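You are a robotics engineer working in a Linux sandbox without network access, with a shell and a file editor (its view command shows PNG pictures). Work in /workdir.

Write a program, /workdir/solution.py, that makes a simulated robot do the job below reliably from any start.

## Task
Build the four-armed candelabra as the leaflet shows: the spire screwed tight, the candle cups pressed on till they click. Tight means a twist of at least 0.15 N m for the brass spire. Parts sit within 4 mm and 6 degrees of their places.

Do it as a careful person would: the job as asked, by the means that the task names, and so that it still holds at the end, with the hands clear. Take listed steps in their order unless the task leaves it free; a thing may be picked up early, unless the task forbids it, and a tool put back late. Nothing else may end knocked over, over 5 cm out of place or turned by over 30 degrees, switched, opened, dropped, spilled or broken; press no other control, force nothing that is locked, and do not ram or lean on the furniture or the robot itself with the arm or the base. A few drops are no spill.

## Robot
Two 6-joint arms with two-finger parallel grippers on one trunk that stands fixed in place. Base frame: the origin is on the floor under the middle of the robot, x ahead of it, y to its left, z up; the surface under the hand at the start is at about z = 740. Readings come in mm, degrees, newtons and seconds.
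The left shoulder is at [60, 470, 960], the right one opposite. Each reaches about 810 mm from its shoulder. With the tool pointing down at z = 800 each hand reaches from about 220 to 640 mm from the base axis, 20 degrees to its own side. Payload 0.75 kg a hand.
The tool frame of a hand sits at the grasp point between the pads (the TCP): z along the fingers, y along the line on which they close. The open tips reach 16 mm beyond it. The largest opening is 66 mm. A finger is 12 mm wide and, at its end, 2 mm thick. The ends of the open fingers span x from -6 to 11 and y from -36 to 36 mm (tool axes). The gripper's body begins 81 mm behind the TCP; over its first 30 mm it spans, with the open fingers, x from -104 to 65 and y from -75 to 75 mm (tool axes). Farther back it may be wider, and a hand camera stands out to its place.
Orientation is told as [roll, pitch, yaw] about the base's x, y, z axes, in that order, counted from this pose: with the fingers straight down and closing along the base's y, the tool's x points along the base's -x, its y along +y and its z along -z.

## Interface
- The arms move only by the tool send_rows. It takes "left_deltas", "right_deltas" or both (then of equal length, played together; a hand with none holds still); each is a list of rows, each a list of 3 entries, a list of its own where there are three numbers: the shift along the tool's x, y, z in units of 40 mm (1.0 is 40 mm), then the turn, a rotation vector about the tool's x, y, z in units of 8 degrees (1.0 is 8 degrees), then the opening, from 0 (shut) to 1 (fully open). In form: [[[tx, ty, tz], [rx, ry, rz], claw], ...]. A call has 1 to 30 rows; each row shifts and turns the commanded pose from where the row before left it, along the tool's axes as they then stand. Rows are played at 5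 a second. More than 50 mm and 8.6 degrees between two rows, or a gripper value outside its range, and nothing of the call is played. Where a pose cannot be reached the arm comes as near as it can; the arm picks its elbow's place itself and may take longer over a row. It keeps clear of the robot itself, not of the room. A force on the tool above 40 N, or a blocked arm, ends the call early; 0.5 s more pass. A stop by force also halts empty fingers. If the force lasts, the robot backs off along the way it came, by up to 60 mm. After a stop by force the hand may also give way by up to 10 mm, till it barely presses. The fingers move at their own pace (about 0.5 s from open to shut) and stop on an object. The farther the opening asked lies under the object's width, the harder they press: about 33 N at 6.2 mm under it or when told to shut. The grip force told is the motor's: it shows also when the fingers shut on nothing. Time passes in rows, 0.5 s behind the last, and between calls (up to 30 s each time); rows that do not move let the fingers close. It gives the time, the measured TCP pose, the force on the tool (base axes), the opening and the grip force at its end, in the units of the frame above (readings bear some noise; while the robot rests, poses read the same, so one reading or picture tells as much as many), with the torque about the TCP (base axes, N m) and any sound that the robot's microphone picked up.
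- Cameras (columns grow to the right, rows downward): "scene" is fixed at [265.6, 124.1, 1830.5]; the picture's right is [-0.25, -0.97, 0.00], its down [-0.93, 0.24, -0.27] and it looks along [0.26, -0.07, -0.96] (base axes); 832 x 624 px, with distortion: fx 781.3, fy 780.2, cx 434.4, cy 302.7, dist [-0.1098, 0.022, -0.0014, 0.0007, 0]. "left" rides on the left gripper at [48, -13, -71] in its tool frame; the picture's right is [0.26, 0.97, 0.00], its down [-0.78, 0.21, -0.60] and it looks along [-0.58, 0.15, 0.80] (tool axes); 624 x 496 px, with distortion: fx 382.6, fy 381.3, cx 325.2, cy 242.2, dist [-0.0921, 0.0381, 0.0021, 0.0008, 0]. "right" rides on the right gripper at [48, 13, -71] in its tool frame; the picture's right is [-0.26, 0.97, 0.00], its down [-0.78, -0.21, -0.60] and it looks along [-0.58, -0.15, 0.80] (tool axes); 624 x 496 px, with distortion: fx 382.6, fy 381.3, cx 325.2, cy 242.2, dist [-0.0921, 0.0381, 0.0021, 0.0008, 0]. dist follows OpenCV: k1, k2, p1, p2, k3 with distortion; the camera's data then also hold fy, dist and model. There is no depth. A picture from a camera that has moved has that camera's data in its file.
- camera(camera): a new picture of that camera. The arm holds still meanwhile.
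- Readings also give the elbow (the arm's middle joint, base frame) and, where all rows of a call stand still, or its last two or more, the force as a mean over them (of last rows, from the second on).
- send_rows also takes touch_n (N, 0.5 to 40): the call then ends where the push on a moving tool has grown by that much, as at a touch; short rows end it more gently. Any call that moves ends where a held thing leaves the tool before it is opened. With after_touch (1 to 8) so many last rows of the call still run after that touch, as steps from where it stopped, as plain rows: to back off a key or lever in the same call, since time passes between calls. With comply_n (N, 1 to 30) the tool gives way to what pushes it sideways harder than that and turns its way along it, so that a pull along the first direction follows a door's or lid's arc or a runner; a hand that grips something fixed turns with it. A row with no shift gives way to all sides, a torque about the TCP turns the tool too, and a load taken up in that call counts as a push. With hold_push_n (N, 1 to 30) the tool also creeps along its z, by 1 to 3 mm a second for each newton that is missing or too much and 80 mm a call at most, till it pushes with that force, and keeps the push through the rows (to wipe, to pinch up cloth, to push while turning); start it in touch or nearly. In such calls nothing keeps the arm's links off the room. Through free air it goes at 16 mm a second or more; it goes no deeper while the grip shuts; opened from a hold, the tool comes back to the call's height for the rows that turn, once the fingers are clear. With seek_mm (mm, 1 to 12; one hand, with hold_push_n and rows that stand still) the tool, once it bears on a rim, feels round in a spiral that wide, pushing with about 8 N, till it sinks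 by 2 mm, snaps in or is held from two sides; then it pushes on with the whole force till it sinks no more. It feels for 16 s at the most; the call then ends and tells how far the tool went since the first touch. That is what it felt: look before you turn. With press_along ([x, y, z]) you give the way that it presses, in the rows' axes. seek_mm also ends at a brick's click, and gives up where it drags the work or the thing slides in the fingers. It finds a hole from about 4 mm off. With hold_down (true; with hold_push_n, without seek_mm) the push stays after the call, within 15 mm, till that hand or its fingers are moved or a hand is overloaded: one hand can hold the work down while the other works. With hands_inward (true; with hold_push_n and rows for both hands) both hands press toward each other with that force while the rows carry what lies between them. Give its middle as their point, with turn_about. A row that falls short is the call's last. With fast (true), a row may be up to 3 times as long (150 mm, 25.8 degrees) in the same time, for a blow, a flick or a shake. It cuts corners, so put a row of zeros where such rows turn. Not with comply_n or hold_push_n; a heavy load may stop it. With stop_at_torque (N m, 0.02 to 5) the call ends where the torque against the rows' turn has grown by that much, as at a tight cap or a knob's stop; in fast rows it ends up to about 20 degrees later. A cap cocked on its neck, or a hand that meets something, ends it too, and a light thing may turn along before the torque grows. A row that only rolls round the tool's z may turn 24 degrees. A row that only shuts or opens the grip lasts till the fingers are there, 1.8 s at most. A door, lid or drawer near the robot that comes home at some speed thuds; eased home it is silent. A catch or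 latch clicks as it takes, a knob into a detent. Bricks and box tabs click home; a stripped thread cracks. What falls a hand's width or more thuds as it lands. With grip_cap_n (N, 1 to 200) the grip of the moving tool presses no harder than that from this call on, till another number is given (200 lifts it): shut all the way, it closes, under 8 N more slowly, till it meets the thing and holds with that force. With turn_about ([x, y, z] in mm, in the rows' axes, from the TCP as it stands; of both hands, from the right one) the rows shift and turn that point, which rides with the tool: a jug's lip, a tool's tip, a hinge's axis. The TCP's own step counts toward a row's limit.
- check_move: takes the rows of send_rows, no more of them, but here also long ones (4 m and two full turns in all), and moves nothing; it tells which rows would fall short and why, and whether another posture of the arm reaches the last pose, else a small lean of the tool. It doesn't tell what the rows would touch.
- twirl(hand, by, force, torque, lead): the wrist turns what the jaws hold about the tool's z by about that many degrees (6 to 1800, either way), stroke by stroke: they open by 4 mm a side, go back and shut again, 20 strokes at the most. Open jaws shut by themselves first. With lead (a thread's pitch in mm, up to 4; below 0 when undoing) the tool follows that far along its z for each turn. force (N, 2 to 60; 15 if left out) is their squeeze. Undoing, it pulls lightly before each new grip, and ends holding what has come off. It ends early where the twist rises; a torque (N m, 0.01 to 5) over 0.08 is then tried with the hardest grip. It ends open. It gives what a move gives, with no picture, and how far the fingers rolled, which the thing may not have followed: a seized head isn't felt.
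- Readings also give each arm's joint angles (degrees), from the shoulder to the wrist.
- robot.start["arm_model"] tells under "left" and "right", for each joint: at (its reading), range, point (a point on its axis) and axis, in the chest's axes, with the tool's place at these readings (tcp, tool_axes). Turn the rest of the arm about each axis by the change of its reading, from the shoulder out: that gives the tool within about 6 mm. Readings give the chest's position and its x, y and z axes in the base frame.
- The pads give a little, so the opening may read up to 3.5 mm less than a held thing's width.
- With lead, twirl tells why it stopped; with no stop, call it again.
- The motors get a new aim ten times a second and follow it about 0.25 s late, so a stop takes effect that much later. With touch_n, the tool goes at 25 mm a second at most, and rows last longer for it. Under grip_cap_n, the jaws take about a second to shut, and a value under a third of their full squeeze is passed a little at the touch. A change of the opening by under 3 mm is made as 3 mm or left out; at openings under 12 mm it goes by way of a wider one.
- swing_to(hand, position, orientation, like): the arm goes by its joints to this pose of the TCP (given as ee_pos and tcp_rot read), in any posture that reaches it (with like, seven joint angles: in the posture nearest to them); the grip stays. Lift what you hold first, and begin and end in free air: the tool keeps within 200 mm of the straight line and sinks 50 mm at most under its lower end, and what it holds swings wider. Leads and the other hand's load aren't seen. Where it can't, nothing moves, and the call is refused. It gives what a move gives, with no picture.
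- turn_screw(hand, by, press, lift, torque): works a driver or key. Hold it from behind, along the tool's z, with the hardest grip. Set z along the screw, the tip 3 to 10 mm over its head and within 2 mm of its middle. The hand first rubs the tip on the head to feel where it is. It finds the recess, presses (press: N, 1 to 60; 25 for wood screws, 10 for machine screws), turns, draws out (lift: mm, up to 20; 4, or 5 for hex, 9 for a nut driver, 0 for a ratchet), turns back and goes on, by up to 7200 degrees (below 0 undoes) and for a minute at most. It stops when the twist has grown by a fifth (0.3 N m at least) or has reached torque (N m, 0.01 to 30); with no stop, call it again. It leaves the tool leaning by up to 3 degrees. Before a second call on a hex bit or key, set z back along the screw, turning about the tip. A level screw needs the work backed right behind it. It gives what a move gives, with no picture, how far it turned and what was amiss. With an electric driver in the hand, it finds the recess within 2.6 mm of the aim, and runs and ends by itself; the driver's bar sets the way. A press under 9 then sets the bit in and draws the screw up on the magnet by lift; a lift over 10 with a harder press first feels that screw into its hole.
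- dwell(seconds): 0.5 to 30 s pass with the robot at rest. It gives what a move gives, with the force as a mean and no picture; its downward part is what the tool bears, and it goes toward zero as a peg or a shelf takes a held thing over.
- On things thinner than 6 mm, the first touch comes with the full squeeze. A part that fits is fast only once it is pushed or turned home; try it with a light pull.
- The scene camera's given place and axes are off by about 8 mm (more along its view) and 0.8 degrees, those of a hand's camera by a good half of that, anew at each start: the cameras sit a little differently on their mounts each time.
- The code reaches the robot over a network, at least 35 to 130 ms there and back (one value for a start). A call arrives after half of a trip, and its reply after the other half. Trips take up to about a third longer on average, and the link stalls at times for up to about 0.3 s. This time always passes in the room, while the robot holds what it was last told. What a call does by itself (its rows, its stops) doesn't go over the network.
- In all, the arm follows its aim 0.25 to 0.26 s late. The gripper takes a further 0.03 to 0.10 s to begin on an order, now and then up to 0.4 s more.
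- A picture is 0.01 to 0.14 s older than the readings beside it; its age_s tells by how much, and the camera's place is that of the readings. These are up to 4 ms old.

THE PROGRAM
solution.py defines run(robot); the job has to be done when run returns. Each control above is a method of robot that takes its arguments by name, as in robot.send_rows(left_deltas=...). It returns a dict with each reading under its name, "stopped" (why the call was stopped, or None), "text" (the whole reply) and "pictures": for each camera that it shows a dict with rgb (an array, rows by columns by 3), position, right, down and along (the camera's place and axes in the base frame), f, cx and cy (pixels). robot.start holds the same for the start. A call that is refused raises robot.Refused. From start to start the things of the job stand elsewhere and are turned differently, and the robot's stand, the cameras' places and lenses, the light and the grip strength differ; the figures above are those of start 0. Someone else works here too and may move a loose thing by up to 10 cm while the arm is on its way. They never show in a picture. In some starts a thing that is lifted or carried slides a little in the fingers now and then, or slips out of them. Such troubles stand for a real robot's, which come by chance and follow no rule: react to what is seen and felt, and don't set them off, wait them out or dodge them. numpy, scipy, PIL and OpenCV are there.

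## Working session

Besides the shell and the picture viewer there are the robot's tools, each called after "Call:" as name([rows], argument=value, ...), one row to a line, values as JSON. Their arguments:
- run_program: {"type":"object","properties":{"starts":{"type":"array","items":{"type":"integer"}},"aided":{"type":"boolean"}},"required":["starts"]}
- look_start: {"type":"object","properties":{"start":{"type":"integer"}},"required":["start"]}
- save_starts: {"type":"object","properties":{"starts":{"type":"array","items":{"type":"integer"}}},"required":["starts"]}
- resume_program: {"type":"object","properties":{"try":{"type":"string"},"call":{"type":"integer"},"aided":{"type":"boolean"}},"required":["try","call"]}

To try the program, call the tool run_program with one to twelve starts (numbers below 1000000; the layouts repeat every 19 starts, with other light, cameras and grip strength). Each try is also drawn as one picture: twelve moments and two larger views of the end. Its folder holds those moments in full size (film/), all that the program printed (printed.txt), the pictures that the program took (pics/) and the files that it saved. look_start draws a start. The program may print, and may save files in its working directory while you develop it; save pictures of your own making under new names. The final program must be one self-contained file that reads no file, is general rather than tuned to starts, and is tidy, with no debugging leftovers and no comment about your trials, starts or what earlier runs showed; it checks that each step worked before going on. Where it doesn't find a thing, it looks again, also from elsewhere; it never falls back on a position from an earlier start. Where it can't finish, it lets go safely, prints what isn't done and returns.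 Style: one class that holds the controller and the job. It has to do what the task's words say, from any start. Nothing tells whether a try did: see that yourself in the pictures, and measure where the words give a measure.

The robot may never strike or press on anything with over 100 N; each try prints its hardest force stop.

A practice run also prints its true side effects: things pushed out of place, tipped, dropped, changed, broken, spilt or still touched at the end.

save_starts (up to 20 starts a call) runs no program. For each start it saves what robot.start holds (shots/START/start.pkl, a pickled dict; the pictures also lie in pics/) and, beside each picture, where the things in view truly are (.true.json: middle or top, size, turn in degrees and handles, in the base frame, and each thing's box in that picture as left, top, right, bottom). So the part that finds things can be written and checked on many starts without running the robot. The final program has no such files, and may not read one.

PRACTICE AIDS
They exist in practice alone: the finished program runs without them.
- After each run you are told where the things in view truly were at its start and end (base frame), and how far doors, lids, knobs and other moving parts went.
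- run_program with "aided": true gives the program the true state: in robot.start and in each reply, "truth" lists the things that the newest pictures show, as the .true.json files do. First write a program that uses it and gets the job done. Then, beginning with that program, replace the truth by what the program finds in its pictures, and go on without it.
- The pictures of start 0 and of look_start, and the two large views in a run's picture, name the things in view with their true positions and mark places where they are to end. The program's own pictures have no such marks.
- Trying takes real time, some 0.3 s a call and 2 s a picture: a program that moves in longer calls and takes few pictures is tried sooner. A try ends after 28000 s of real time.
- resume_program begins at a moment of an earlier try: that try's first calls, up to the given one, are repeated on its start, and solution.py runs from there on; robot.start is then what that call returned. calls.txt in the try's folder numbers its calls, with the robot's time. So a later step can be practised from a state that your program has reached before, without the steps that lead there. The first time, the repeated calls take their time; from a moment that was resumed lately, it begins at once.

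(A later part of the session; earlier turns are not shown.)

```bash
cd /workdir && sed -n 236,480p src/o_job.py
```

```text
            if not move:
                raise RuntimeError(f"the {part.kind} cannot be taken as it lies")
        else:
            self.lose(part, "does not lie still")
        self.close_on(part, move)
        return hand

    def close_on(self, part, move):
        """Moves in on a part from just before it, and grips it as planned."""
        hand, arm, tool = move.hand, self.arms[move.hand], part.pose @ move.grasp
        arm.grip, arm.firm, arm.opening, arm.release = invert(move.grasp), move.firm, move.opening, move.opening
        self.moved(hand, self.glide(hand, tool @ shift(0, 0, -24)))
        self.settle(hand, tool @ shift(0, 0, -24), 1.5, 1)
        self.moved(hand, self.glide(hand, tool, 6, free=False))
        self.grip(hand, 0)
        if not (0.7 if arm.firm else 0.5) * move.width - 1 < self.gap(hand) < move.width + 3.5:
            self.grip(hand, arm.release)
            self.glide(hand, tool @ shift(0, 0, -HOVER))
            self.lose(part, "was missed by the fingers")
        arm.held, arm.load, arm.width, part.hand = part, MASS[part.kind], min(move.width, self.gap(hand) + 3), hand

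    def lift(self, hand):
        self.moved(hand, self.glide(hand, shift(0, 0, LIFT) @ self.tool(hand), 7, free=False))
        self.inspect(hand)

    def back_off(self, hand):
        """Opens the fingers and draws them back."""
        tool = self.tool(hand)
        self.relax(hand)
        self.grip(hand, self.arms[hand].release)
        self.moved(hand, self.glide(hand, tool @ shift(0, 0, -HOVER), 7, free=False))

    def let_go(self, hand):
        arm = self.arms[hand]
        arm.held.pose, arm.held, arm.load = self.tool(hand) @ arm.grip, None, 0.0
        self.back_off(hand)

    def set_down(self, hand, pose):
        """Sets the held part down in this pose, on the table or in the rack."""
        arm = self.arms[hand]
        part = arm.held
        if part.kind == "arm" and pose[2, 2] > 0.99 and norm(pose[:2, 3] - self.rack.pose[:2, 3]) < 80:
            pose = self.put_on(hand, pose, TENON, [self.rack]) @ turn(1, DROOP)
        else:
            self.travel(hand, shift(0, 0, LIFT - 10) @ pose @ invert(arm.grip))
            self.check_slip(hand, self.inspect(hand))
            tool = nearest_like(part.kind, pose, part.pose) @ invert(arm.grip)
            self.moved(hand, self.glide(hand, shift(0, 0, 8) @ tool, 8))
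            self.moved(hand, self.glide(hand, shift(0, 0, -2.5) @ tool, 3, free=False))
            pose = rested(part.kind, self.tool(hand) @ arm.grip, self.tray)
        self.let_go(hand)
        part.pose = pose

    def put_aside(self, hand):
        part = self.arms[hand].held
        move = self.plan_aside(part)
        if not move:
            raise RuntimeError(f"the {part.kind} cannot be set down")
        self.set_down(hand, move.end)
        if not move.steady:
            self.forget(part)

    def shove(self, part, hand, tool, slide):
        """Comes down behind a part and pushes it along the table, till the stroke ends or the part jams."""
        self.moved(hand, self.glide(hand, shift(0, 0, 28) @ tool))
        self.settle(hand, shift(0, 0, 28) @ tool, 1.5, 1)
        self.forget(part, EVERYTHING)
        for share in np.linspace(0, 1, int(norm(slide) / 25) + 2):
            goal = shift(*share * slide) @ tool
            self.moved(hand, self.glide(hand, goal, 6, free=False))
            if norm(self.tool(hand)[:3, 3] - goal[:3, 3]) > 10:
                break
        part.pose = shift(*share * slide) @ part.pose
        self.moved(hand, self.glide(hand, shift(0, 0, HOVER) @ self.tool(hand), 7, free=False))

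    def push_nearer(self, part):
        """Pushes a part toward a shoulder with the fingertips; tells whether there was a way to."""
        stroke = self.plan_push(part)
        if stroke:
            hand, tool, slide = stroke
            self.travel(hand, shift(0, 0, HOVER) @ tool)
            self.grip(hand, PUSHING_GAP)
            self.shove(part, hand, tool, slide)
        return bool(stroke)

    def rake_nearer(self, part):
        """Sweeps a part beyond the fingers' reach toward a shoulder with a scroll arm; tells whether there was a way to."""
        move = self.plan_rake(part, [p for p in self.loose("arm") if p is not part and not self.covered(p)])
        if not move:
            return False
        rake = move.rake
        hand = self.take(rake, move, lambda: self.plan_rake(part, [rake]))
        self.lift(hand)
        move = self.plan_rake(part, [rake])
        if not move:
            raise RuntimeError(f"the scroll arm, as it is held, does not reach behind the {part.kind}")
        self.travel(hand, shift(0, 0, HOVER) @ move.end @ move.grasp)
        self.check_slip(hand, self.inspect(hand))
        self.shove(part, hand, move.end @ invert(self.arms[hand].grip), move.slide)
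        return True

    # ------------------------------------------------------------ putting a part on its seat

    def sight(self, hand, seat, slide, hosts):
        """Measures the held part and the mouth of its seat (a pose on the first host) with both hands' cameras.

        Returns the goal: the seat as it lies to the hand."""
        arm, views = self.arms[hand], [self.snap(hand), self.snap(OTHER[hand])]
        self.check_slip(hand, self.regard(hand, views))
        held = self.held_belief(hand)
        self.follow_work(views, hosts, [held])
        frame, cover = hosts[0].pose, cover_of(self.standing())
        mouth = seat @ shift(0, 0, 0 if arm.held.kind == "arm" else slide)
        shape = solid([cropped(moved(SHAPES[p.kind], invert(frame) @ p.pose), mouth[:3, 3], MOUTH_RANGE) for p in hosts],
                      rod=hosts[0].kind == "foot")
        near = belief(shape, frame, (2, 2, 1.5, 0.015, 0.015, 0.015), frame @ mouth)
        fit([near, held], views, (5, 3, 2, 1.5, 1), cover[norm(cover - near.pivot[:3, 3]) > MOUTH_RANGE + 6], [0.2, 1.5], 300)
        arm.grip = invert(self.tool(hand)) @ held.pose
        if SEATS[arm.held.kind][0] == "arm" and near.support < 1.25 * LEAST_SUPPORT and near.count > 40:
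            self.doubt_scroll_arm(near.pivot[:3, 3])
        return near.pose @ seat if SHAPES[arm.held.kind].folds else nearest_like(arm.held.kind, near.pose @ seat, held.pose)

    def doubt_scroll_arm(self, pin):
        """Has the scroll arm whose pin should be at this place checked again, as if it had just been put on."""
        part = min((p for p in self.built if p.kind == "arm"), key=lambda p: norm((p.pose @ shift(PIN, 0, 0))[:3, 3] - pin))
        self.built = [p for p in self.built if p is not part]
        self.await_check(part, part.seat)
        raise RuntimeError("the pin of a scroll arm is not seen")

    def height_over(self, hand, goal):
        """Where the held part's leading end is, in the axes of its goal."""
        arm = self.arms[hand]
        end = shift(0, 0, -TENON * (arm.held.kind == "arm"))
        return (invert(goal @ end) @ self.tool(hand) @ arm.grip @ end)[:3, 3]

    def watch(self, hand, goal, slide, eyes):
        """Brings the other hand's camera to where it sees the seat's mouth, from another side than these eyes."""
        arm, helper = self.arms[hand], OTHER[hand]
        way = goal @ shift(0, 0, np.linspace(0, slide, 4)) @ invert(arm.grip)
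        blocks = [b for tool in [*way, way[0] @ shift(0, 0, -HOVER)] for b in arm_blocks(hand, inverse(hand, tool), OPEN)[:7]]
        mouth = carry(goal, lattice([-5, 5], [-5, 5], np.array([-3, 4, 11]) + (0 if arm.held.kind == "arm" else slide)))
        places = self.viewpoints(helper, mouth, eyes + [self.eye(hand, self.tool(hand))] * 2, heights=(8, 20, 35),
                                 avoid=[block_obstacle(*b) for b in blocks if np.isfinite(b[1]).all()])
        any(self.go(helper, q) for q in places)
        eyes.append(self.eye(helper, self.tool(helper)))

    def cross_sight(self, hand, seat, slide, hosts, eyes):
        """Sights the seat from a second side too, as one eye misjudges distance. Returns the seat, mended for that eye."""
        goal = self.sight(hand, seat, slide, hosts)
        self.watch(hand, goal, slide, eyes)
        first = goal[:3, :3] @ self.height_over(hand, goal)
        goal = self.sight(hand, seat, slide, hosts)
        rays, second = unit(np.array(eyes[-2:]) - goal[:3, 3]), goal[:3, :3] @ self.height_over(hand, goal)
        depths = np.linalg.solve(rays @ rays.T + 0.04 * np.eye(2), rays @ (first - second))
        return invert(hosts[0].pose) @ shift(*-depths[1] * rays[1]) @ hosts[0].pose @ seat

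    def enter(self, hand, seat, slide, hosts):
        """Pecks lightly at the seat's mouth with the held part, straight or, after a miss, circling.

        Returns the goal, and whether the part is seen to be in."""
        arm = self.arms[hand]
        for peck in range(3):
            for _ in range(3):
                goal = self.sight(hand, seat, slide, hosts)
                near = norm(self.height_over(hand, goal) - [0, 0, slide + 4.5]) < 3
                self.settle(hand, goal @ shift(0, 0, slide + 4.5) @ invert(arm.grip))
                self.moved(hand, None)
                if near:
                    break
            tool = goal @ shift(0, 0, slide - PECK) @ invert(arm.grip)
            pace, sway = (0.4, 2.0) if peck or arm.held.failures % 2 else (3.0, 0.0)
            self.moved(hand, self.glide(hand, tool, pace, free=False, sway=sway))
            goal = self.sight(hand, seat, slide, hosts)
            x, y, z = self.height_over(hand, goal)
            if z < slide - min(PECK, slide - PROUD.get(arm.held.kind, 0)) / 2 and np.hypot(x, y) < 3.5:
                return goal, True
            self.withdraw(hand, goal, slide + 5)
        return goal, False

    def withdraw(self, hand, goal, height):
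        """Draws the held part up along its seat's axis, to this height at least."""
        rise = max(height - self.height_over(hand, goal)[2], 4)
        self.moved(hand, self.glide(hand, shift(*rise * goal[:3, 2]) @ self.tool(hand), 6, free=False))

    def slide_on(self, hand, goal, slide):
        """Lowers the held part along its seat's axis, feeling about where it catches."""
        arm, caught = self.arms[hand], 0
        proud = PROUD.get(arm.held.kind, 0)
        while caught < 9:
            height = self.height_over(hand, goal)[2]
            aim = max(height - (5 if caught else 9 if height > slide - 22 else 36), proud - 3)
            angle, reach = 2.4 * caught, np.interp(caught, [1, 2, 8], [0, 1, 2.2])
            twist = rad(dict(hub=1.8, arm=0.7).get(arm.held.kind, 0) * caught) * (-1) ** caught
            target = goal @ shift(reach * np.cos(angle), reach * np.sin(angle), aim) @ turn(2, twist)
            self.moved(hand, self.glide(hand, target @ invert(arm.grip), 3 if height - aim < 10 else 6, free=False))
            reached = self.height_over(hand, goal)[2]
            if reached < proud + max(2.5, slide / 10) and aim < proud + 1:
                break
            caught = caught + 1 if reached > aim + 2.5 else 0

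    def press(self, hand, goal):
        """Presses the held cup down, harder and harder, till it clicks or gives way."""
        arm = self.arms[hand]
        for force in range(7, 22, 3):
            tool = goal @ shift(0, 0, PROUD["cup"] - 3) @ invert(arm.grip)
            stopped, (x, y, z) = self.push(hand, tool, -force * goal[:3, 2]), self.height_over(hand, goal)
            if stopped or arm.held.fast or np.hypot(x, y) > 6 or z < -9:
                break
        self.relax(hand)
        self.moved(hand, None)

    def is_on(self, hand, goal, slide):
        """Whether the held part is so far down its seat that it stays there when it is let go."""
        part = self.arms[hand].held
        if part.kind == "cup" and part.fast:
            return True
        self.regard(hand, [self.snap(hand), self.snap(OTHER[hand])])
        x, y, z = self.height_over(hand, goal)
        return np.hypot(x, y) < 8 and z < max(0.4 * slide, min(slide - 1, 15))

    def drive_home(self, hand, goal, slide):
        """Takes the held part down its seat, and a cup on till it clicks."""
        self.slide_on(hand, goal, slide)
        if not self.arms[hand].held.fast and self.arms[hand].held.kind == "cup":
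            self.press(hand, goal)

    def put_on(self, hand, goal, slide, hosts):
        """Slides the held part onto its seat, while the other hand watches from the side. Returns where it went."""
        arm, seat, eyes = self.arms[hand], invert(hosts[0].pose) @ goal, []
        part = arm.held
        self.travel(hand, goal @ shift(0, 0, slide + 12) @ invert(arm.grip))
        try:
            for attempt in range(2):
                self.watch(hand, goal, slide, eyes)
                tricky = attempt or part.failures or part.kind == "arm"
                aim = self.cross_sight(hand, seat, slide, hosts, eyes) if tricky else seat
                goal, entered = self.enter(hand, aim, slide, hosts)
                if entered:
                    self.drive_home(hand, goal, slide)
                    if self.is_on(hand, goal, slide):
                        return goal
                self.withdraw(hand, goal, slide + 12)
        except RuntimeError:
            if arm.held and self.is_on(hand, goal, slide):
                return goal
```

```bash
cd /workdir && cat src/n_plan.py
```

```text
    # ------------------------------------------------------------ planning

    def standing(self, *but):
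        """The parts that are known to stand or lie somewhere."""
        but += tuple(arm.held for arm in self.arms.values())
        return [p for p in self.parts if p.sure and not any(p is b for b in but)]

    def room(self, *but):
        """The furniture and the parts as obstacles, the lost ones where they were last."""
        parts = self.standing(*but) + [p for p in self.parts if not p.sure]
        return self.furniture + [shape_obstacle(SHAPES[p.kind], p.pose) for p in parts]

    def other_arm(self, hand):
        """The other arm and what it holds, as obstacles."""
        other = OTHER[hand]
        arm, blocks = self.arms[other], arm_blocks(other, self.joints(other), self.gap(other))
        held = [shape_obstacle(SHAPES[arm.held.kind], self.tool(other) @ arm.grip)] if arm.held else []
        return [block_obstacle(*b) for b in blocks] + held

    def ease(self, hand, q):
        """How well the arm works in these postures: about 0 if well, and minus infinity if not at all."""
        motors = q - self.arms[hand].errors[:6]
        margin = np.degrees(np.minimum(motors - JOINT_MIN, JOINT_MAX - motors))
        with np.errstate(invalid="ignore", over="ignore"):
            strain = np.sum([0, 0.5, 1, 0.5, 1, 0.5] * np.exp(-margin / [9, 4, 12, 9, 14, 9]), -1)
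            return np.where(margin.min(-1) > 0, -strain, -np.inf)

    def options(self, hand, kind, poses, grips, rise, seat=False):
        """Rates taking or putting a part at each pose, in each of its like turns and with each grasp.

        Obstacles are left for check, which is only asked about the options that matter."""
        spins = symmetries(kind)
        poses = poses[:, None] @ spins
        score = np.full(poses.shape[:2] + grips.widths.shape, -np.inf, np.float16)
        for some in in_chunks(np.arange(len(poses)), 1 + 50000 // score[0].size):
            heights = ((invert(self.tray) @ poses[some])[:, :, None, 2:3] @ grips.tools)[..., 0, :]
            likely = (heights[..., 2] < 0.2) & (np.abs(heights[..., 1]) < 0.75) & (heights[..., 3] > 5)
            if seat and kind == "spire":
                likely &= (grips.tools[:, 2, 2] < -np.cos(rad(6))) & (grips.tools[:, 2, 3] < 24)
            likely[likely] = np.all(heights[likely] @ HAND_CORNERS.T > -GRAZE, -1)
            pose, spin, grip = np.nonzero(likely)
            tools = poses[some[pose], spin] @ grips.tools[grip]
            score[some[pose], spin, grip] = self.ease(hand, inverse(hand, tools)) - (0.5 if seat else 1.5) * tools[:, 2, 1] ** 2
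        return SimpleNamespace(hand=hand, poses=poses, spins=spins, grips=grips, rise=rise, seat=seat, score=score,
                               best=score.max(1).astype(np.float32), checked=set())

    def check(self, table, entry, room):
        """Lowers the score of one option by how tight its way in and out is."""
        hand, grips, (pose, spin, grip) = table.hand, table.grips, entry
        tool = table.poses[pose, spin] @ grips.tools[grip]
        up = shift(0, 0, np.linspace(0, table.rise, int(table.rise / 16) + 2)[1:]) @ tool
        q = inverse(hand, np.concatenate([tool @ shift(0, 0, -np.array([0, 8, 22, HOVER])), up]))
        ease, spare = self.ease(hand, q), np.inf
        if ease.min() == -np.inf or np.abs(np.diff(q[np.r_[3:-1:-1, 4:len(q)]], axis=0)).max() > 0.5:
            spare = -1
        for postures, gap in [(q[:1], grips.openings[grip]), (q[1:4], grips.openings[grip]), (q[4:], grips.widths[grip]),
                              (q[3:4], grips.openings[grip] if table.seat else OPEN)]:
            spare = spare if spare < 0 else min(spare, spare_room(room, hand, postures, gap).min() + grips.leeways[grip])
        table.score[entry] -= np.exp(-spare / 3) + 0.5 * (ease[0] - ease.min()) if spare >= 0 else np.inf
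        table.best[pose, grip] = table.score[pose, :, grip].max()
        table.checked.add(entry)

    def best_moves(self, takes, goals, rests, room, least):
        """The best chain of moves from a take, by way of rests, to a goal; None if none scores above the least.

        Each argument holds one table for each hand. Returns the chain's score and its first move."""
        merits = takes[0].grips.merits
        while True:
            holding, resting = [np.array([t.best.max(0) for t in goals])], []
            for _ in range(int(np.clip(-least / 6, 2, 4)) if rests else 0):
                at_rest = np.array([t.best for t in rests])
                resting.append(np.max(at_rest + (merits + holding[-1])[:, None], (0, 2)) - REGRASP)
                holding.append(np.maximum(holding[-1], np.max(at_rest + resting[-1][:, None], 1)))
            total = np.array([t.best[0] for t in takes]) + merits + holding[-1]
            if total.max() <= least:
                return None
            hand, grip = np.unravel_index(total.argmax(), total.shape)
            chain = [(takes[hand], 0, grip)]
            for level in range(len(resting), 0, -1):
                if holding[level][hand, grip] > holding[level - 1][hand, grip]:
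                    rest = np.argmax(at_rest[hand, :, grip] + resting[level - 1])
                    chain.append((rests[hand], rest, grip))
                    onward = at_rest[:, rest] + merits + holding[level - 1]
                    hand, grip = np.unravel_index(onward.argmax(), onward.shape)
                    chain.append((rests[hand], rest, grip))
            chain.append((goals[hand], goals[hand].best[:, grip].argmax(), grip))
            chain = [(table, (pose, table.score[pose, :, grip].argmax(), grip)) for table, pose, grip in chain]
            if all(entry in table.checked for table, entry in chain):
                (take, (_, spin, grip)), (put, (goal, put_spin, _)) = chain[:2]
                return SimpleNamespace(score=total.max(), hand=take.hand, grasp=take.spins[spin] @ take.grips.tools[grip],
                                       width=take.grips.widths[grip], opening=take.grips.openings[grip],
                                       firm=not take.grips.leeways[grip], end=put.poses[goal, put_spin],
                                       goal=goal if len(chain) == 2 else None)
            for table, entry in chain:
                if entry not in table.checked:
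                    self.check(table, entry, room)

    def rests(self, part, leans, away):
        """Poses with these leans in which a part can wait on free places of the table or the tray, so far from the site."""
        shape, spots = SHAPES[part.kind], lattice(np.arange(275, 560, 15.0), np.arange(-440, 441, 20.0), [TABLE])
        spots[:, 2] -= over_floor(self.tray, spots)
        others = [shape_obstacle(SHAPES[p.kind], p.pose) for p in self.standing(part)] + self.furniture[2:]
        spokes = np.vstack([turn(2, np.arange(12) * np.pi / 6)[:, :3, 0], [0, 0, 0]])
        free = distances(others, spots[:, None] + 0.8 * shape.reach * spokes + [0, 0, 8]).min(1) > 14
        free &= np.abs(over_floor(self.tray, spots[:, None] + (0.8 * shape.reach + 11) * spokes)).max(1) < FELT / 2
        centre = self.built[0].pose if self.built else self.site
        spots = spots[free & (norm(spots[:, :2] - centre[:2, 3]) > away + shape.reach)]
        spots = np.unique([spots[norm(spots[:, :2] - wish).argmin()] for wish in WAITING_PLACES], axis=0)
        turns = [turn(2, yaw) @ turn(int(part.kind != "arm"), rad(lean)) @ shift(*-shape.middle)
                 for lean in leans for yaw in rad(np.arange(0, 360, 15) if lean else np.arange(0, 90, 15)[:1 + 2 * shape.folds])]
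        poses = [rested(part.kind, shift(*spot) @ t, self.tray) for spot in spots for t in turns]
        if part.kind == "arm" and leans is RESTS["arm"]:
            room, body = self.room(part, self.rack), shape.cloud[::4, :3]
            upright = [self.rack.pose @ shift(0, y, 0) @ way for y in RACK_HOLES for way in QUARTERS[::2]]
            poses += [pose for pose in upright if distances(room, carry(pose, body)).min() > 6]
        return np.array(poses)

    def choice_of(self, part, found):
        """A table of grasps whose merits are shuffled the more, the more often the part has given trouble."""
        grips = grasp_table(found)
        grips.merits = grips.merits + 0.25 * min(part.failures, 4) * self.chance.normal(size=len(found))
        return grips

    def plan_take(self, part, room, rough=False):
        """The best grasp of a part, whatever is to follow; None if there is none."""
        grips = self.choice_of(part, grasps(part.kind, rough))
        takes = [self.options(hand, part.kind, part.pose[None], grips, LIFT) for hand in HANDS]
        return self.best_moves(takes, takes, [], room, -30)

    def plan_move(self, part, goals, rise, least=-30, regrasp=True, rough=False):
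        """The first move of the best way to bring a part, held or not, to one of the goals; None if there is no way.

        The goals are seats that it enters from the height rise, or without that places to set it down."""
        room, holder = self.room(part), next((arm for arm in self.arms.values() if arm.held is part), None)
        hold = [(invert(holder.grip), holder.width, holder.release, 0.0, 2.5)] if holder else []
        grips = self.choice_of(part, hold + grasps(part.kind, rough) * (regrasp or not holder))
        takes = [self.options(hand, part.kind, part.pose[None], grips, LIFT) for hand in HANDS]
        fits = [self.options(hand, part.kind, goals, grips, rise or LIFT, bool(rise)) for hand in HANDS]
        for take, put in zip(takes, fits) if holder else ():
            take.checked, take.best[:] = {(0, spin, 0) for spin in range(len(take.spins))}, -np.inf
            take.best[0, 0] = 0 if holder is self.arms[take.hand] else -np.inf
            put.best[:, 0] += 0 if holder.firm or not rise else -np.inf
        move = self.best_moves(takes, fits, [], room, least)
        least = move.score if move else least
        if regrasp and least < -REGRASP and (holder or self.best_moves(takes, takes, [], room, -30)):
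            poses = self.rests(part, RESTS[part.kind], 100)
            rests = [self.options(hand, part.kind, poses, grips, LIFT) for hand in HANDS]
            move = self.best_moves(takes, fits, rests, room, least) or move
        return move

    def plan_aside(self, part, rough=False):
        """The move that takes a part out of the way: to a pose in which it rests, or else as upright as can be."""
        for leans in [RESTS[part.kind]] + [[lean, -lean] for lean in range(25, 180, 25)]:
            move = self.plan_move(part, self.rests(part, leans, 180), None, regrasp=False, rough=rough)
            if move:
                move.steady = leans is RESTS[part.kind]
                return move
        return None

    def plan_drag(self, foot, site):
        """The best grasp by which to slide the foot, which is too heavy to lift, to the site; None if there is none."""
        room, grips, end = self.room(foot), self.choice_of(foot, grasps("foot")), nearest_like("foot", site, foot.pose)
        way = np.array([nudged(foot.pose, share * step_between(foot.pose, end)) for share in np.linspace(0, 1, 6)])
        tables = [self.options(hand, "foot", way, grips, 10) for hand in HANDS]
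        while True:
            total = np.array([table.score.mean(0) for table in tables]) + grips.merits
            hand, spin, grip = np.unravel_index(total.argmax(), total.shape)
            table = tables[hand]
            unchecked = [(pose, spin, grip) for pose in range(len(way)) if (pose, spin, grip) not in table.checked]
            if total.max() == -np.inf:
                return None
            if not unchecked:
                return SimpleNamespace(score=total.max(), hand=table.hand, grasp=table.spins[spin] @ grips.tools[grip],
                                       width=grips.widths[grip], opening=grips.openings[grip], firm=True)
            self.check(table, unchecked[0], room)

    def slides(self, part):
        """The shifts along the table that bring a part nearer to a shoulder: the gain, the hand and the shift."""
        body = carry(part.pose, SHAPES[part.kind].cloud[::3, :3])
        middle = body.mean(0)
        for heading, length in lattice(rad(range(0, 360, 15)), [140, 80, 40]):
            slide = length * (self.tray @ turn(2, heading))[:3, 0]
            if middle[0] + slide[0] > 300 and distances(self.furniture, body + np.linspace(0, slide, 8)[:, None]).min() > -2.5:
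                for hand in HANDS:
                    gain = norm(middle - shoulder(hand)) - norm(middle + slide - shoulder(hand))
                    if gain > 0.25 * length:
                        yield gain, hand, slide

    def can_sweep(self, hand, tool, slide, gap, part, rake=None):
        """Whether the hand can come down to this pose, shift against the part and rise again."""
        up, along = shift(0, 0, np.array([HOVER, 28, 12, 0])), shift(*np.linspace(0, slide, 16).T) @ tool
        q = inverse(hand, np.concatenate([up @ tool, along, up @ along[-1]]))
        return (self.ease(hand, q).min() > -np.inf and spare_room(self.room(rake), hand, q[:4], gap).min() > 3
                and spare_room(self.room(part, rake), hand, q[4:], gap).min() > 3)

    def plan_push(self, part):
        """The best stroke by which the fingertips push a part toward a shoulder: the hand, its first pose and its shift."""
        body, room, strokes = carry(part.pose, SHAPES[part.kind].cloud[::3, :3]), self.room(), []
        behind, below, bearing, tilt, roll = lattice([7, 14, 24], [-3, 1, 5], *map(rad, (range(-90, 91, 15), range(0, 80, 10),
                                                                                         range(0, 360, 45)))).T
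        middle, turns = body.mean(0), turn(2, bearing) @ turn(1, np.pi - tilt) @ turn(2, roll) @ shift(0, 0, -14)
        for gain, hand, slide in self.slides(part):
            way = unit(slide)
            tips = middle - np.outer(np.max((middle - body) @ way) + behind, way) - np.outer(below, UP)
            tools, slides = shift(*tips.T) @ turns, slide + np.outer(behind, way)
            ease = np.minimum(*(self.ease(hand, inverse(hand, t)) for t in (tools, shift(*slides.T) @ tools)))
            score = ease + gain / 25 + below / 6 - behind / 30 - 2 * np.abs(tools[:, :3, 1] @ way)
            strokes += [(score[i], hand, tools[i], slides[i]) for i in np.flatnonzero(score > -np.inf)]
        for _, hand, tool, slide in sorted(strokes, key=lambda stroke: -stroke[0]):
            free = distances(room, hand_points(tool, PUSHING_GAP, COARSE_PROBES)).min() > 3
            if free and self.can_sweep(hand, tool, slide, PUSHING_GAP, part):
                return hand, tool, slide
        return None

    def rake_poses(self, part, hand, slide):
        """Poses of a scroll arm close behind a part, in which it takes the part along when it is shifted so."""
        body, rake = carry(part.pose, SHAPES[part.kind].inner), thinned(SHAPES["arm"].cloud[:, :3], 6)
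        frame = facing(self.tray[:3, 2], slide, body.mean(0))
        floor, outline = -over_floor(self.tray, frame[:3, 3]), cKDTree(carry(invert(frame), body)[:, 1:])
        room, found = self.room(), []
        for _ in range(24):
            yaw, pitch, roll, back, aside = self.chance.uniform([0, 0, 0, 10, -20], [2 * np.pi] * 3 + [55, 20], (500, 5)).T
            poses = turn(2, yaw) @ turn(1, pitch) @ turn(0, roll)
            x, y, z = carry(poses, rake[carry(poses, rake)[..., 2].argmin(1), None])[:, 0].T
            poses = shift(-back - x, aside - y, floor + 4 - z) @ poses
            points = carry(poses, rake)
            hits = (outline.query(points[..., 1:], distance_upper_bound=4)[0] < 4) & (points[..., 0] < 0)
            overlap = np.minimum(*(np.where(hits, side * points[..., 1], -np.inf).max(1) for side in (1, -1)))
            poses = frame @ poses[overlap > 6]
            swept = carry(poses, rake) + np.linspace(0, slide, 9)[:, None, None]
            found.append(poses[(distances(room, swept[0]).min(1) > 4.5) & (distances(self.furniture, swept).min((0, 2)) > 3.5)])
        poses = np.concatenate(found)
        return poses[np.argsort(norm(poses[:, :3, 3] - shoulder(hand)))[:400]]

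    def plan_rake(self, part, rakes):
        """The move by which one of these scroll arms comes behind a part to sweep it toward a shoulder; None if there is none."""
        for _, hand, slide in sorted(self.slides(part), key=lambda s: norm(part.pose[:3, 3] + s[2] - shoulder(s[1]))):
            behind = self.rake_poses(part, hand, slide)
            for rake in rakes:
                poses = behind
                for _ in range(8):
                    move = len(poses) and self.plan_move(rake, poses, None, regrasp=False)
                    if not move:
                        break
                    if self.can_sweep(move.hand, move.end @ move.grasp, slide, move.width, part, rake):
                        return SimpleNamespace(**vars(move), rake=rake, slide=slide)
                    poses = np.delete(poses, move.goal, 0)
        return None

    def route(self, hand, goal):
        """Postures by which the arm gets to the goal with room to spare."""
        arm, start, room = self.arms[hand], self.joints(hand), self.room() + self.other_arm(hand)
        load = carry(arm.grip, thinned(SHAPES[arm.held.kind].cloud[:, :3], 7)) if arm.held else None
        gap = self.gap(hand) if arm.held else arm.opening
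        ends = forward(hand, np.array([start, goal]))
        spare_at_ends = spare_room(room, hand, np.array([start, goal]), gap, COARSE_PROBES, load)

        def passable(a, b, margin):
            count = int(np.abs(b - a) @ JOINT_LEVERS / 24) + 2
            q = np.linspace(a, b, count)
            tools = forward(hand, q)
            away = np.maximum(norm(tools[:, None, :3, 3] - ends[:, :3, 3]), 100 * norm(q[:, None] - [start, goal]))
            wanted = np.minimum(margin, (spare_at_ends - 1.5 + 0.2 * away).min(1))
            return all(np.all(spare_room(room, hand, q[k::4], gap, COARSE_PROBES, load) >= wanted[k::4]) for k in range(min(4, count)))

        raised = shift(0, 0, np.array([50, 110, 180, 250]))[:, None] @ ends
        across = [nudged(a, step_between(a, b) * share) for a, b in raised for share in (1 / 3, 2 / 3)]
        tucked = np.array([start, goal]) + rad([[0, -15, 0, 0, 0, 0], [0, -35, 10, 0, 0, 0]])[:, None]
        vias = np.vstack([inverse(hand, np.concatenate([*raised, across, ends @ shift(0, 0, -70)])), *tucked, PARK])
        for margin, extra in ((16, 0), (12, 30), (5, 60)):
            scatter = np.linspace(start, goal, extra) + self.chance.normal(size=(extra, 6)) * rad([20, 20, 25, 30, 25, 30])
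            nodes = np.vstack([vias, scatter])
            nodes = nodes[self.ease(hand, nodes) > -np.inf]
            nodes = np.vstack([start, goal, nodes[spare_room(room, hand, nodes, gap, COARSE_PROBES, load) > margin]])
            cost, clear = norm((nodes[:, None] - nodes) * JOINT_LEVERS) + 40, set()
            while True:
                before = sparse.csgraph.dijkstra(cost, indices=1, return_predecessors=True)[1]
                if before[0] < 0:
                    break
                path = [0]
                while path[-1] != 1:
                    path.append(before[path[-1]])
                for i, j in zip(path, path[1:]):
                    if (i, j) not in clear and not passable(nodes[i], nodes[j], margin):
                        cost[i, j] = cost[j, i] = 0
                        break
                    clear.add((i, j))
                else:
                    return nodes[path[1:]]
        return None

    def viewpoints(self, hand, points, eyes, ranges=(170, 220, 290, 380), heights=(12, 28, 45, 62), avoid=()):
        """Postures, the best first, in which a hand's camera sees the points from another side than these eyes."""
        centre = points.mean(0)
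        bearing, height, distance, roll = lattice(rad(np.arange(0, 360, 15)), rad(heights), ranges,
                                                  rad([0, -35, 35, -70, 70, -110, 110, 180])).T
        aimed = shift(*centre) @ turn(2, bearing) @ turn(0, -np.pi / 2 - height) @ turn(2, roll) @ shift(0, 0, -distance)
        cameras = aimed @ turn(0, rad(-9))
        q = inverse(hand, cameras @ invert(self.mount(hand)))
        score = 0.5 * self.ease(hand, q) - distance / 200 - 0.1 * np.nan_to_num(norm(q - self.joints(hand)))
        for eye in eyes:
            score -= 2.5 * np.abs(unit(aimed[:, :3, 2] * [2, 2, 1]) @ unit((centre - eye) * [2, 2, 1])) ** 3
        room, cover, rated = self.room() + self.other_arm(hand) + list(avoid), cover_of(self.standing()), []
        cover = cover[norm(cover - centre) < 260]
        screens = arm_blocks(OTHER[hand], self.joints(OTHER[hand]), self.gap(OTHER[hand]))
        order = np.argsort(-score)[:np.sum(score > -np.inf)]
        for batch in (order[i:i + 20] for i in range(0, len(order), 20)):
            if len(rated) > 2 and score[batch[0]] < max(merit for merit, _ in rated):
                break
            for i in batch[spare_room(room, hand, q[batch], OPEN, COARSE_PROBES) > 14]:
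                view = copy(self.sample_views[hand])
                view.pose, view.blocks = cameras[i], screens + hand_blocks(forward(hand, q[i]), OPEN)[:2]
                facing_eye = points + 6 * unit(cameras[i, :3, 3] - points)
                rated.append((score[i] - 4 * (1 - in_sight(view, facing_eye, cover).mean()), i))
        return [q[i] for _, i in sorted(rated, reverse=True)[:5]]
```

```bash
cd /workdir && cat src/f_room.py src/c_sparts.py
```

```text
# ---------------------------------------------------------------- room to move

FAR, FIELD_CELL, GRAZE = 30.0, 1.5, 1.5
PEG = solid([turned([4, 0, 4, 13, 0, 13])])
STAND = [((-400, -900, 0), (205, 900, 800)), ((-400, -360, 0), (100, 360, 2000)),
         ((-50, 360, 0), (170, 580, 1000)), ((-50, -580, 0), (170, -360, 1000))]


def distance_to_shape(shape, pose, points):
    if not hasattr(shape, "field"):
        shape.corner = shape.skin[:, :3].min(0) - FAR - 2
        cells = np.rint((shape.skin[:, :3] - shape.corner) / FIELD_CELL).astype(int)
        empty = np.ones(cells.max(0) + int(FAR / FIELD_CELL) + 2, bool)
        empty[tuple(cells.T)] = False
        shape.field = np.minimum(ndimage.distance_transform_edt(empty, FIELD_CELL), FAR).astype(np.float32)
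    cells = np.rint((carry(invert(pose), points) - shape.corner) / FIELD_CELL).astype(int)
    return shape.field.ravel()[np.ravel_multi_index(np.moveaxis(cells, -1, 0), shape.field.shape, mode="clip")]


def distance_to_box(frame, low, high, points):
    local = carry(invert(frame), points)
    beyond = np.maximum(low - local, local - high)
    return norm(np.maximum(beyond, 0)) + np.minimum(beyond.max(-1), 0)


def distances(room, points):
    """How far points lie from the room's boxes, shapes and robot blocks; FAR at the most."""
    flat = points.reshape(-1, 3)
    out, (x, y, z) = np.full(len(flat), FAR), flat.T.copy()
    lowest, highest = flat.min(0, initial=np.inf), flat.max(0, initial=-np.inf)
    for low, high, measure in room:
        if (low < highest).all() and (high > lowest).all():
            near = np.flatnonzero((z < high[2]) & (z > low[2]) & (x > low[0]) & (x < high[0]) & (y > low[1]) & (y < high[1]))
            if len(near):
                out[near] = np.minimum(out[near], measure(flat[near]))
    return out.reshape(points.shape[:-1])


def obstacle(corners, measure):
    return corners.min(0) - FAR, corners.max(0) + FAR, measure


def shape_obstacle(shape, pose):
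    return obstacle(carry(pose, shape.cloud[:, :3]), partial(distance_to_shape, shape, pose))


def box_obstacle(frame, low, high):
    return obstacle(carry(frame, lattice(*zip(low, high))), partial(distance_to_box, frame, np.array(low), np.array(high)))


def block_obstacle(shape, pose):
    def measure(points):
        return (carry(invert(pose), points) @ shape.planes[:, :3].T + shape.planes[:, 3]).max(1) - 8
    return obstacle(carry(pose, shape.corners), measure)


def furniture(tray, leaflet):
    boxes = [(tray, (-900, -1500, -300), (900, 1500, -GRAZE)), (tray, (*-TRAY_HALF, -9), (*TRAY_HALF, FELT - GRAZE)),
             (leaflet @ turn(1, rad(30)), (-2, -228, -10), (150, 228, 305))] + [(np.eye(4), *box) for box in STAND]
    return [box_obstacle(*box) for box in boxes] + [shape_obstacle(PEG, tray @ shift(x, y, FELT)) for x, y, _, _ in PEGS]


def hand_probes(tip_spacing, spacing):
    """Points on the shut hand: place, how each follows the opening, and the room that it needs."""
    finger = surface(FINGERS[0])
    finger = np.vstack([thinned(finger[finger[:, 2] > -6], tip_spacing), thinned(finger[finger[:, 2] <= -6], spacing / 2)])
    body = thinned(np.vstack([surface(b) for b in GRIPPER]), spacing)
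    need = np.interp(finger[:, 2], [-60, -10, 10], [6, 2.5, 0.7])
    return np.vstack([np.c_[finger * [1, side, 1], np.full(len(finger), side / 2), need] for side in (1, -1)]
                     + [np.c_[body, np.tile([0, 9], (len(body), 1))]])


HAND_PROBES, COARSE_PROBES = hand_probes(3.5, 17), hand_probes(9, 24)
HAND_CORNERS = np.insert(np.vstack([carry(pose, b.corners) for b, pose in hand_blocks(np.eye(4), 20)]), 3, 1, axis=1)
FOREARM_PROBES = thinned(surface(FOREARM_BLOCK)[surface(FOREARM_BLOCK)[:, 0] > -220], 26)


def hand_points(tool, gap, probes=HAND_PROBES):
    return carry(tool, probes[:, :3] + np.outer(probes[:, 3], [0, gap, 0]))


def spare_room(room, hand, q, gap, probes=HAND_PROBES, load=None):
    """By how much an arm, and the points that it carries, have more room than they need, at each posture."""
    _, wrist, tool = links(hand, q)
    points = [hand_points(tool, gap, probes), carry(wrist, FOREARM_PROBES)] + ([] if load is None else [carry(tool, load)])
    need = np.r_[probes[:, 4], np.full(len(FOREARM_PROBES), 12), np.zeros(0 if load is None else len(load))]
    return (distances(room, np.concatenate(points, -2)) - need).min(-1)


# ---------------------------------------------------------------- grasps

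# Where a part may be taken: a place, the width there, the fingers' headings and skews in degrees, and a merit.
EVERY_WAY, SKEWED = range(0, 360, 15), range(-75, 91, 15)
GRIP_SITES = dict(
    foot=[((0, 0, 48), 7, [0], [0], 0), ((0, 0, 60), 7, [0], [0], -0.3)],
    stem=[((0, 0, 27), 37.4, [0], [0], 0), ((0, 0, 58), 20, [0], [0], -0.8)],
    hub=[((0, 0, 33), 24.8, [0, 22, 45, 68], [0], 0), ((0, 0, 25), 24.8, [45], [0], 0),
         ((SOCKET, 0, 17), 18.8, range(0, 360, 30), [0], -0.8)],
    knop=[((0, 0, 17), 28.6, [0], [0], 0)],
    spire=[((0, 0, 8), 22.4, [0], [0], 0), ((0, 0, 12), 22.4, [0], [0], 0), ((0, 0, 26.5), 18.6, [0], [0], -0.1)],
    arm=[((0, 0, 7), 13, EVERY_WAY, [0], 0), ((0, 0, 15), 13, EVERY_WAY, [0], 0), ((PIN, 0, 14), 13.6, EVERY_WAY, [0], -1.3)],
    pan=[((0, 0, 8.7), 48.2, [0], [0], 0)],
    cup=[((0, 0, 21), 25, [0], [0], 0), ((0, 0, 29), 25, [0], [0], 0), ((0, 0, 3), 17.6, [0], [0], -0.8)])
# Grasps that are only good enough to fetch a part from an awkward place.
ROUGH_SITES = dict(
    foot=[], pan=[((x, 0, 8.7), 48, [0], [0], 0) for x in (-3.5, 3.5)], hub=[((0, 0, 20), 40, [0, 45], [90], 0)],
    stem=[((0, 0, z), width, [0], SKEWED[2:9], 0) for z, width in ((24, 38), (32, 38), (57, 24))],
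    knop=[((0, 0, 17), 34, [0], SKEWED, 0)],
    spire=[((0, 0, z), width, [0], SKEWED[1:10], 0) for z, width in ((5, 24), (9, 24), (26, 19), (38, 8))],
    arm=[((x, 0, z), width, [75, 90, 105, 255, 270, 285], [skew, -skew], merit) for x, z, width, skew, merit in (
        (0, -12, 8, 0, 0), (0, 20, 13, 0, 0), (PIN, 12, 14, 0, 0), (PIN, 33, 7, 0, -0.5), (31, 4.5, 7, 25, -0.5),
        (17, 18, 7, 90, -0.5), (52, -15, 7, 90, -0.5))],
    cup=[((0, 0, z), width, [0], SKEWED, 0) for z, width in ((5, 20), (19, 38), (23, 32), (28, 32))])
PAD_MIDDLE, LENSES = 3.0, np.array([[48.0, -13, -71], [48, 13, -71]])


def pinch(points, tool, opening):
    """Where fingers that close from this opening meet the points: the width, its middle and both contact patches."""
    x, y, z = carry(invert(tool), points).T
    low, high, slant = (np.interp(z, FINGER_SLICES[::-1, 0], FINGER_SLICES[::-1, i]) for i in (1, 2, 3))
    between = (z < 15.5) & (x > low) & (x < high) & (np.abs(y) - slant < opening / 2)
    if not between.any():
        return 0, 0, []
    x, y, z, slant = x[between], y[between], z[between], slant[between]
    ends = [np.max(side * y - slant) for side in (1, -1)]
    return sum(ends), (ends[0] - ends[1]) / 2, [np.c_[x, z][side * y - slant > end - 0.6] for side, end in zip((1, -1), ends)]


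@cache
def grasps(kind, rough=False):
    """The ways to hold a part: the tool's pose on it, the width, the opening beforehand, a merit and a leeway."""
    shape, found = SHAPES[kind], []
    points, back = thinned(shape.skin, 1.3)[:, :3], shift(0, 0, -np.arange(0, 40, 8.0))
    depths, offside, spares = ([8, 12, 14.5], 0.4, [12, 7]) if rough else ([2, 6, 9, 12], 0, [16, 11, 8])
    for place, width, headings, skews, merit in GRIP_SITES[kind] * (kind != "arm" or not rough) + ROUGH_SITES[kind] * rough:
        near = points[norm(points - place) < 50]
        for heading, skew, tilt, depth in lattice(headings, skews, range(0, 170, 10), depths):
            for roll in (0, 180):
                tool = shift(*place) @ turn(2, rad(heading)) @ turn(0, rad(skew)) @ turn(1, rad(180 + tilt)) @ turn(2, rad(roll))
                tool = tool @ shift(-PAD_MIDDLE * (kind != "spire" or tilt > 0), 0, -depth)
                gap, middle, patches = pinch(near, tool, width + 12)
                if abs(middle) > 0.7 + 10 * offside or not 0.9 * width - 1 - 20 * offside < gap < width + 7:
                    continue
                tool, contact = tool @ shift(0, middle * rough, 0), np.vstack(patches)
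                askew, outermost = norm(patches[0].mean(0) - patches[1].mean(0)), max(p[:, 1].mean() for p in patches)
                if askew > max(3, offside * gap) or not -14 < outermost < 13 + 2 * rough:
                    continue
                for opening in np.minimum(gap + np.array(spares), OPEN):
                    if distance_to_shape(shape, np.eye(4), hand_points(tool @ back, opening, COARSE_PROBES)).min() > 2.2:
                        shallow = np.interp(outermost, [-14, -4, 6, 9, 12, 15], [0.5, 0, 0, 0.25, 1.2, 2.5])
                        firm = 0.1 * min(norm(contact.std(0)), 4) - 3 * rough * askew / gap
                        blinding = np.interp(distance_to_shape(shape, np.eye(4), carry(tool, LENSES)).min(), [20, FAR], [1.5, 0])
                        found.append((tool, gap, opening, merit + firm - shallow - blinding + (opening - gap) / 25, 2.0 * rough))
                        break
    return found


def grasp_table(found):
    return SimpleNamespace(**dict(zip(("tools", "widths", "openings", "merits", "leeways"), map(np.array, zip(*found)))))


def symmetries(kind):
    return turn(2, np.arange(0, 2 * np.pi - 1e-6, 2 * np.pi / (SHAPES[kind].folds or 36)))


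def nearest_like(kind, pose, other):
    """Among the poses at which a part looks as at this one, the nearest to the other."""
    folds, between = SHAPES[kind].folds, invert(pose) @ other
    angle = np.arctan2(between[1, 0] - between[0, 1], between[0, 0] + between[1, 1])
    return pose @ turn(2, np.round(angle * folds / (2 * np.pi)) * 2 * np.pi / folds if folds else angle)


# The leans, in degrees, at which a part rests on a flat top.
RESTS = dict(foot=[0], stem=[0, 90], hub=[0], knop=[0, 90], spire=[0, 95], arm=[90, -90], pan=[0], cup=[0, 78])
WAITING_PLACES = [(290, 120), (290, -170), (330, 290), (330, -300), (470, 0)]
MASS = dict(foot=0.6, stem=0.3, hub=0.35, knop=0.12, spire=0.08, arm=0.09, pan=0.05, cup=0.06)
STROKE, TIGHT, THREAD, PITCH, SPIRE_OPENING = rad(160), 0.15, 6.0, 1.0, 38.0
HOVER, LIFT, REGRASP, MOUTH_RANGE, PECK, PUSHING_GAP = 48.0, 40.0, 2.0, 48.0, 6.0, 13.0
EASY_REACH = 640.0
JOINT_LEVERS = np.array([600.0, 600.0, 450.0, 200.0, 220.0, 120.0])


def is_far(part):
    return min(norm(part.pose[:3, 3] - shoulder(hand)) for hand in HANDS) > EASY_REACH


def remoteness(kind, pose):
    """How far a pose is from the shoulder on whose side of the tray parts of this kind mostly lie."""
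    return norm(pose[:3, 3] - shoulder("left" if kind == "arm" else "right"))


# How high a part stays before it is screwed or pressed home.
PROUD = dict(spire=THREAD, cup=7.0)
# How each part sits on its host, and how far it slides on.
SEATS = dict(stem=("foot", shift(0, 0, 34)[None], 152), hub=("foot", shift(0, 0, 100)[None], 86),
             knop=("foot", shift(0, 0, 140)[None], 46), spire=("foot", shift(0, 0, 174)[None], 12),
             arm=("hub", QUARTERS @ shift(SOCKET, 0, 26.7), TENON), pan=("arm", shift(PIN, 0, 24.6)[None], 20.8),
             cup=("arm", shift(PIN, 0, 34.6)[None], 10.8))
SOCKET, PIN, TENON = 29.0, 72.0, 22.0
QUARTERS = turn(2, np.arange(4) * np.pi / 2)
TRAY_HALF, FELT, RIM = np.array([120.3, 360.3]), 12.0, 7.2
RACK_PLACE, RACK_HOLES, DROOP = shift(-10, 250, 46), (-75, -25, 25, 75), rad(2)
PEGS = [(85, -140 - 60 * i, 3, 12) for i in range(4)] + [(95, 90, 3, 12), (90, 150, 4, 12), (75, 235, 4, 14), (80, 320, 4, 14)] \
    + [(x, y, 6, 15) for x in (-80, 5) for y in (-190, -280)]


def make_tray():
    (x, y), pegs = TRAY_HALF, [turned([r, 0, r, h, 0, h], (x, y, FELT)) for x, y, r, h in PEGS]
    rims = [bar((x - RIM, -y, 0), (x, y, FELT), 2), bar((-x, y - RIM, 0), (x, y, FELT), 2)]
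    return solid(rims + [moved(rim, QUARTERS[2]) for rim in rims] + pegs + [moved(SHAPES["rack"], RACK_PLACE)])


def make_shapes():
    def hole(x, y, z, half):
        return turned([half + 1, z, half, z, half, z - 1], (x, y, 0), square=True)

    socket = [turned([0, 0, 9.4, 0, 9.4, 26.7, 0, 26.7], (SOCKET, 0, 0)), hole(SOCKET, 0, 26.7, 4.2), bar((12, -3, 6), (20.5, 3, 22.5))]
    return dict(
        rack=solid([bar((-12, -95, -32), (12, 95, 0), 1.2)] + [hole(0, y, 0, 4.4) for y in RACK_HOLES], folds=2),
        foot=solid([turned([0, 0, 62.5, 0, 62.5, 6, 61.5, 8.5, 55, 11, 45, 18, 28, 25, 15.5, 29.5, 15.3, 34, 0, 34]),
                    turned([3.5, 34, 3.5, 164, 2.4, 171], square=True), turned([3, 169, 3, 186, 0, 186])], folds=4, rod=True),
        stem=solid([turned([5, 1, 5, 0, 14, 0, 14.3, 3, 10.8, 5.8, 10.1, 9.7, 15.3, 15, 18, 21.3, 18.7, 27.7, 17, 34.8, 12.9, 45.8,
                            9.8, 55, 9.8, 59, 12.6, 63.5, 13.4, 66, 5, 66, 5, 65])], folds=0),
        hub=solid([turned([0, 0, 12.4, 0, 12.4, 40, 0, 40]), hole(0, 0, 40, 3.7)]
                  + [moved(piece, quarter) for quarter in QUARTERS for piece in socket], folds=4),
        knop=solid([turned([4.9, 1, 4.9, 0, 12, 0, 12, 3, 9.7, 5.5, 13.2, 12, 14.3, 17, 13.2, 22, 9.7, 28.5, 12, 31, 12, 34,
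                            4.9, 34, 4.9, 33])], folds=0),
        spire=solid([turned([3.4, 1, 3.4, 0, 11.2, 0, 11.2, 14, 6.3, 19.7, 9.3, 26.3, 8.5, 29, 4.2, 36, 2.9, 46, 0.7, 58, 0, 58])],
                    folds=0),
        arm=solid([turned([0, -22, 3.1, -22, 4, -20.5, 4, 0], square=True),
                   turned([0, 0, 7, 0, 7, 3.5, 6.5, 5.5, 6.5, 20.4, 4.4, 25, 1.5, 27.7, 0, 27.7]),
                   tube([6, 14.8, 16, 18.1, 25, 14.1, 30.1, 6.6, 33.9, -2, 41.2, -11.6, 52, -15, 62.4, -11.2, 69.5, -3.7, 72, 4.7], 3.5),
                   turned([3.5, 4.7, 6.7, 9, 6.8, 20, 9.4, 24, 9.4, 24.6, 3.5, 24.6, 3.5, 42, 1.3, 45.4, 0, 45.4], (PIN, 0, 0))],
                  folds=1),
        pan=solid([turned([4.3, 1, 4.3, 0, 10, 0, 18, 3, 24.1, 8.5, 24.1, 9, 18, 5, 7.9, 3, 7.9, 10, 4.3, 10, 4.3, 9])], folds=0),
        cup=solid([turned([4.5, 1, 4.5, 0, 8.8, 0, 8.8, 3.6, 6.9, 7, 7.6, 12.2, 12.4, 16.5, 12.7, 33.3, 15.6, 37.3, 15.6, 38, 11.6, 38,
                           10.3, 33, 10, 19, 0, 19])], folds=0))
```

```bash
cd /workdir && awk -F'[][]' '$2>=690 && $2<=860' runs/039_start101/log.txt | cut -c1-220 | head -150
```

```text
[694]   refit pan [1.13, 1.13, 0.92, 1.18] [ 0.4 -0.5  0.6][-0.1 -0.4  0. ] low 9.0
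[698]   gripped 46.5
[700]   held pan gap 46.5 moved 1.9 sup 0.57/155 max 0.57  [0.  0.4 1.6][-0.7  0.5 -0.2]
[705]   held pan gap 44.7 moved 2.6 sup 0.37/264 max 0.38  [-0.3  0.5  0. ][-6.3 -0.7 -1.1]
[705]   work sup 0.28 0.29 0.11 0.14 0.13 n 229  [ 0.5 -0.1  0.8][ 0.2 -0.1 -0.2] slack [0.8 0.  0.5]
[705]   sight seat 0.43/208 [ 0.9 -0.3  0.2][-0.1  0.1 -0. ] held 0.45/264 [ 0.2  0.2 -0.6][-2.1  0.4 -0.4] at [-1.5  0.6  7.4]
[710]   held pan gap 44.7 moved 0.5 sup 0.47/213 max 0.48  [ 0.1  0.1 -0.3][-0.4  0.4 -0.1]
[710]   work sup 0.30 0.31 0.13 0.16 0.15 n 212  [ 0.5  0.  -0. ][-0.  -0.1 -0.2] slack [ 0.9 -0.1  0.1]
[710]   sight seat 0.46/177 [1.  0.2 0.3][ 0.   0.2 -0. ] held 0.45/274 [ 0.   0.  -0.1][0.1 0.4 0. ] at [ 0.  -1.2  4.7]
[714]   held pan gap 44.7 moved 0.3 sup 0.48/204 max 0.48  [-0. -0.  0.][-0.5 -0.3 -0.1]
[714]   work sup 0.26 0.28 0.12 0.14 0.14 n 207  [-0.   0.  -0.1][-0.  -0.  -0.1] slack [0.9 0.1 0. ]
[714]   sight seat 0.43/161 [0.5 0.5 0.2][ 0.   0.2 -0. ] held 0.44/263 [-0. -0.  0.][-0.  0. -0.] at [ 0.4 -0.3 -5.5]
[714]   ENTERED
[715]    STOP send_rows stopped in row 5 (right hand): the held thing left the tool; the commanded pose is now the measured one
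[718]   slide 20.8 [ 0.4 -0.3 15.3] [-2.  -0.6  8.7]
[718] TROUBLE the pan has slipped out | advance deliver install put_on drive_home slide_on slide_on moved
[718] STOCK 1
[739] search 7 (0.75,) 7s missing {'pan': 1}
[773] search 15 (0.7,) 10s missing {'pan': np.int64(1)}
[789] search 22 (0.62,) 12s missing {'pan': np.int64(1)}
[806] search 29 (0.55,) 15s pan[ 447 -281  797] missing {}
[806] take pan [ 447. -281.  797.] right tilt 67 at [4. 2. 4.] w 46.6 score 1.1 seat t=2137
[810]   refit pan [0.05, 0.25, 0.37, 0.22] [0. 0. 0.][0. 0. 0.] low 35.0
[810] TROUBLE the pan is not where it was | advance fetch free_up take take refit refit lose
[810] STOCK 1
[816]    anchor left [-0.9  1.2 -3.9] [ 0.  -0.1  0.8  0.1 -0.3 -0.1]
[829] search 7 (0.75,) 5s missing {'pan': np.int64(1)}
```

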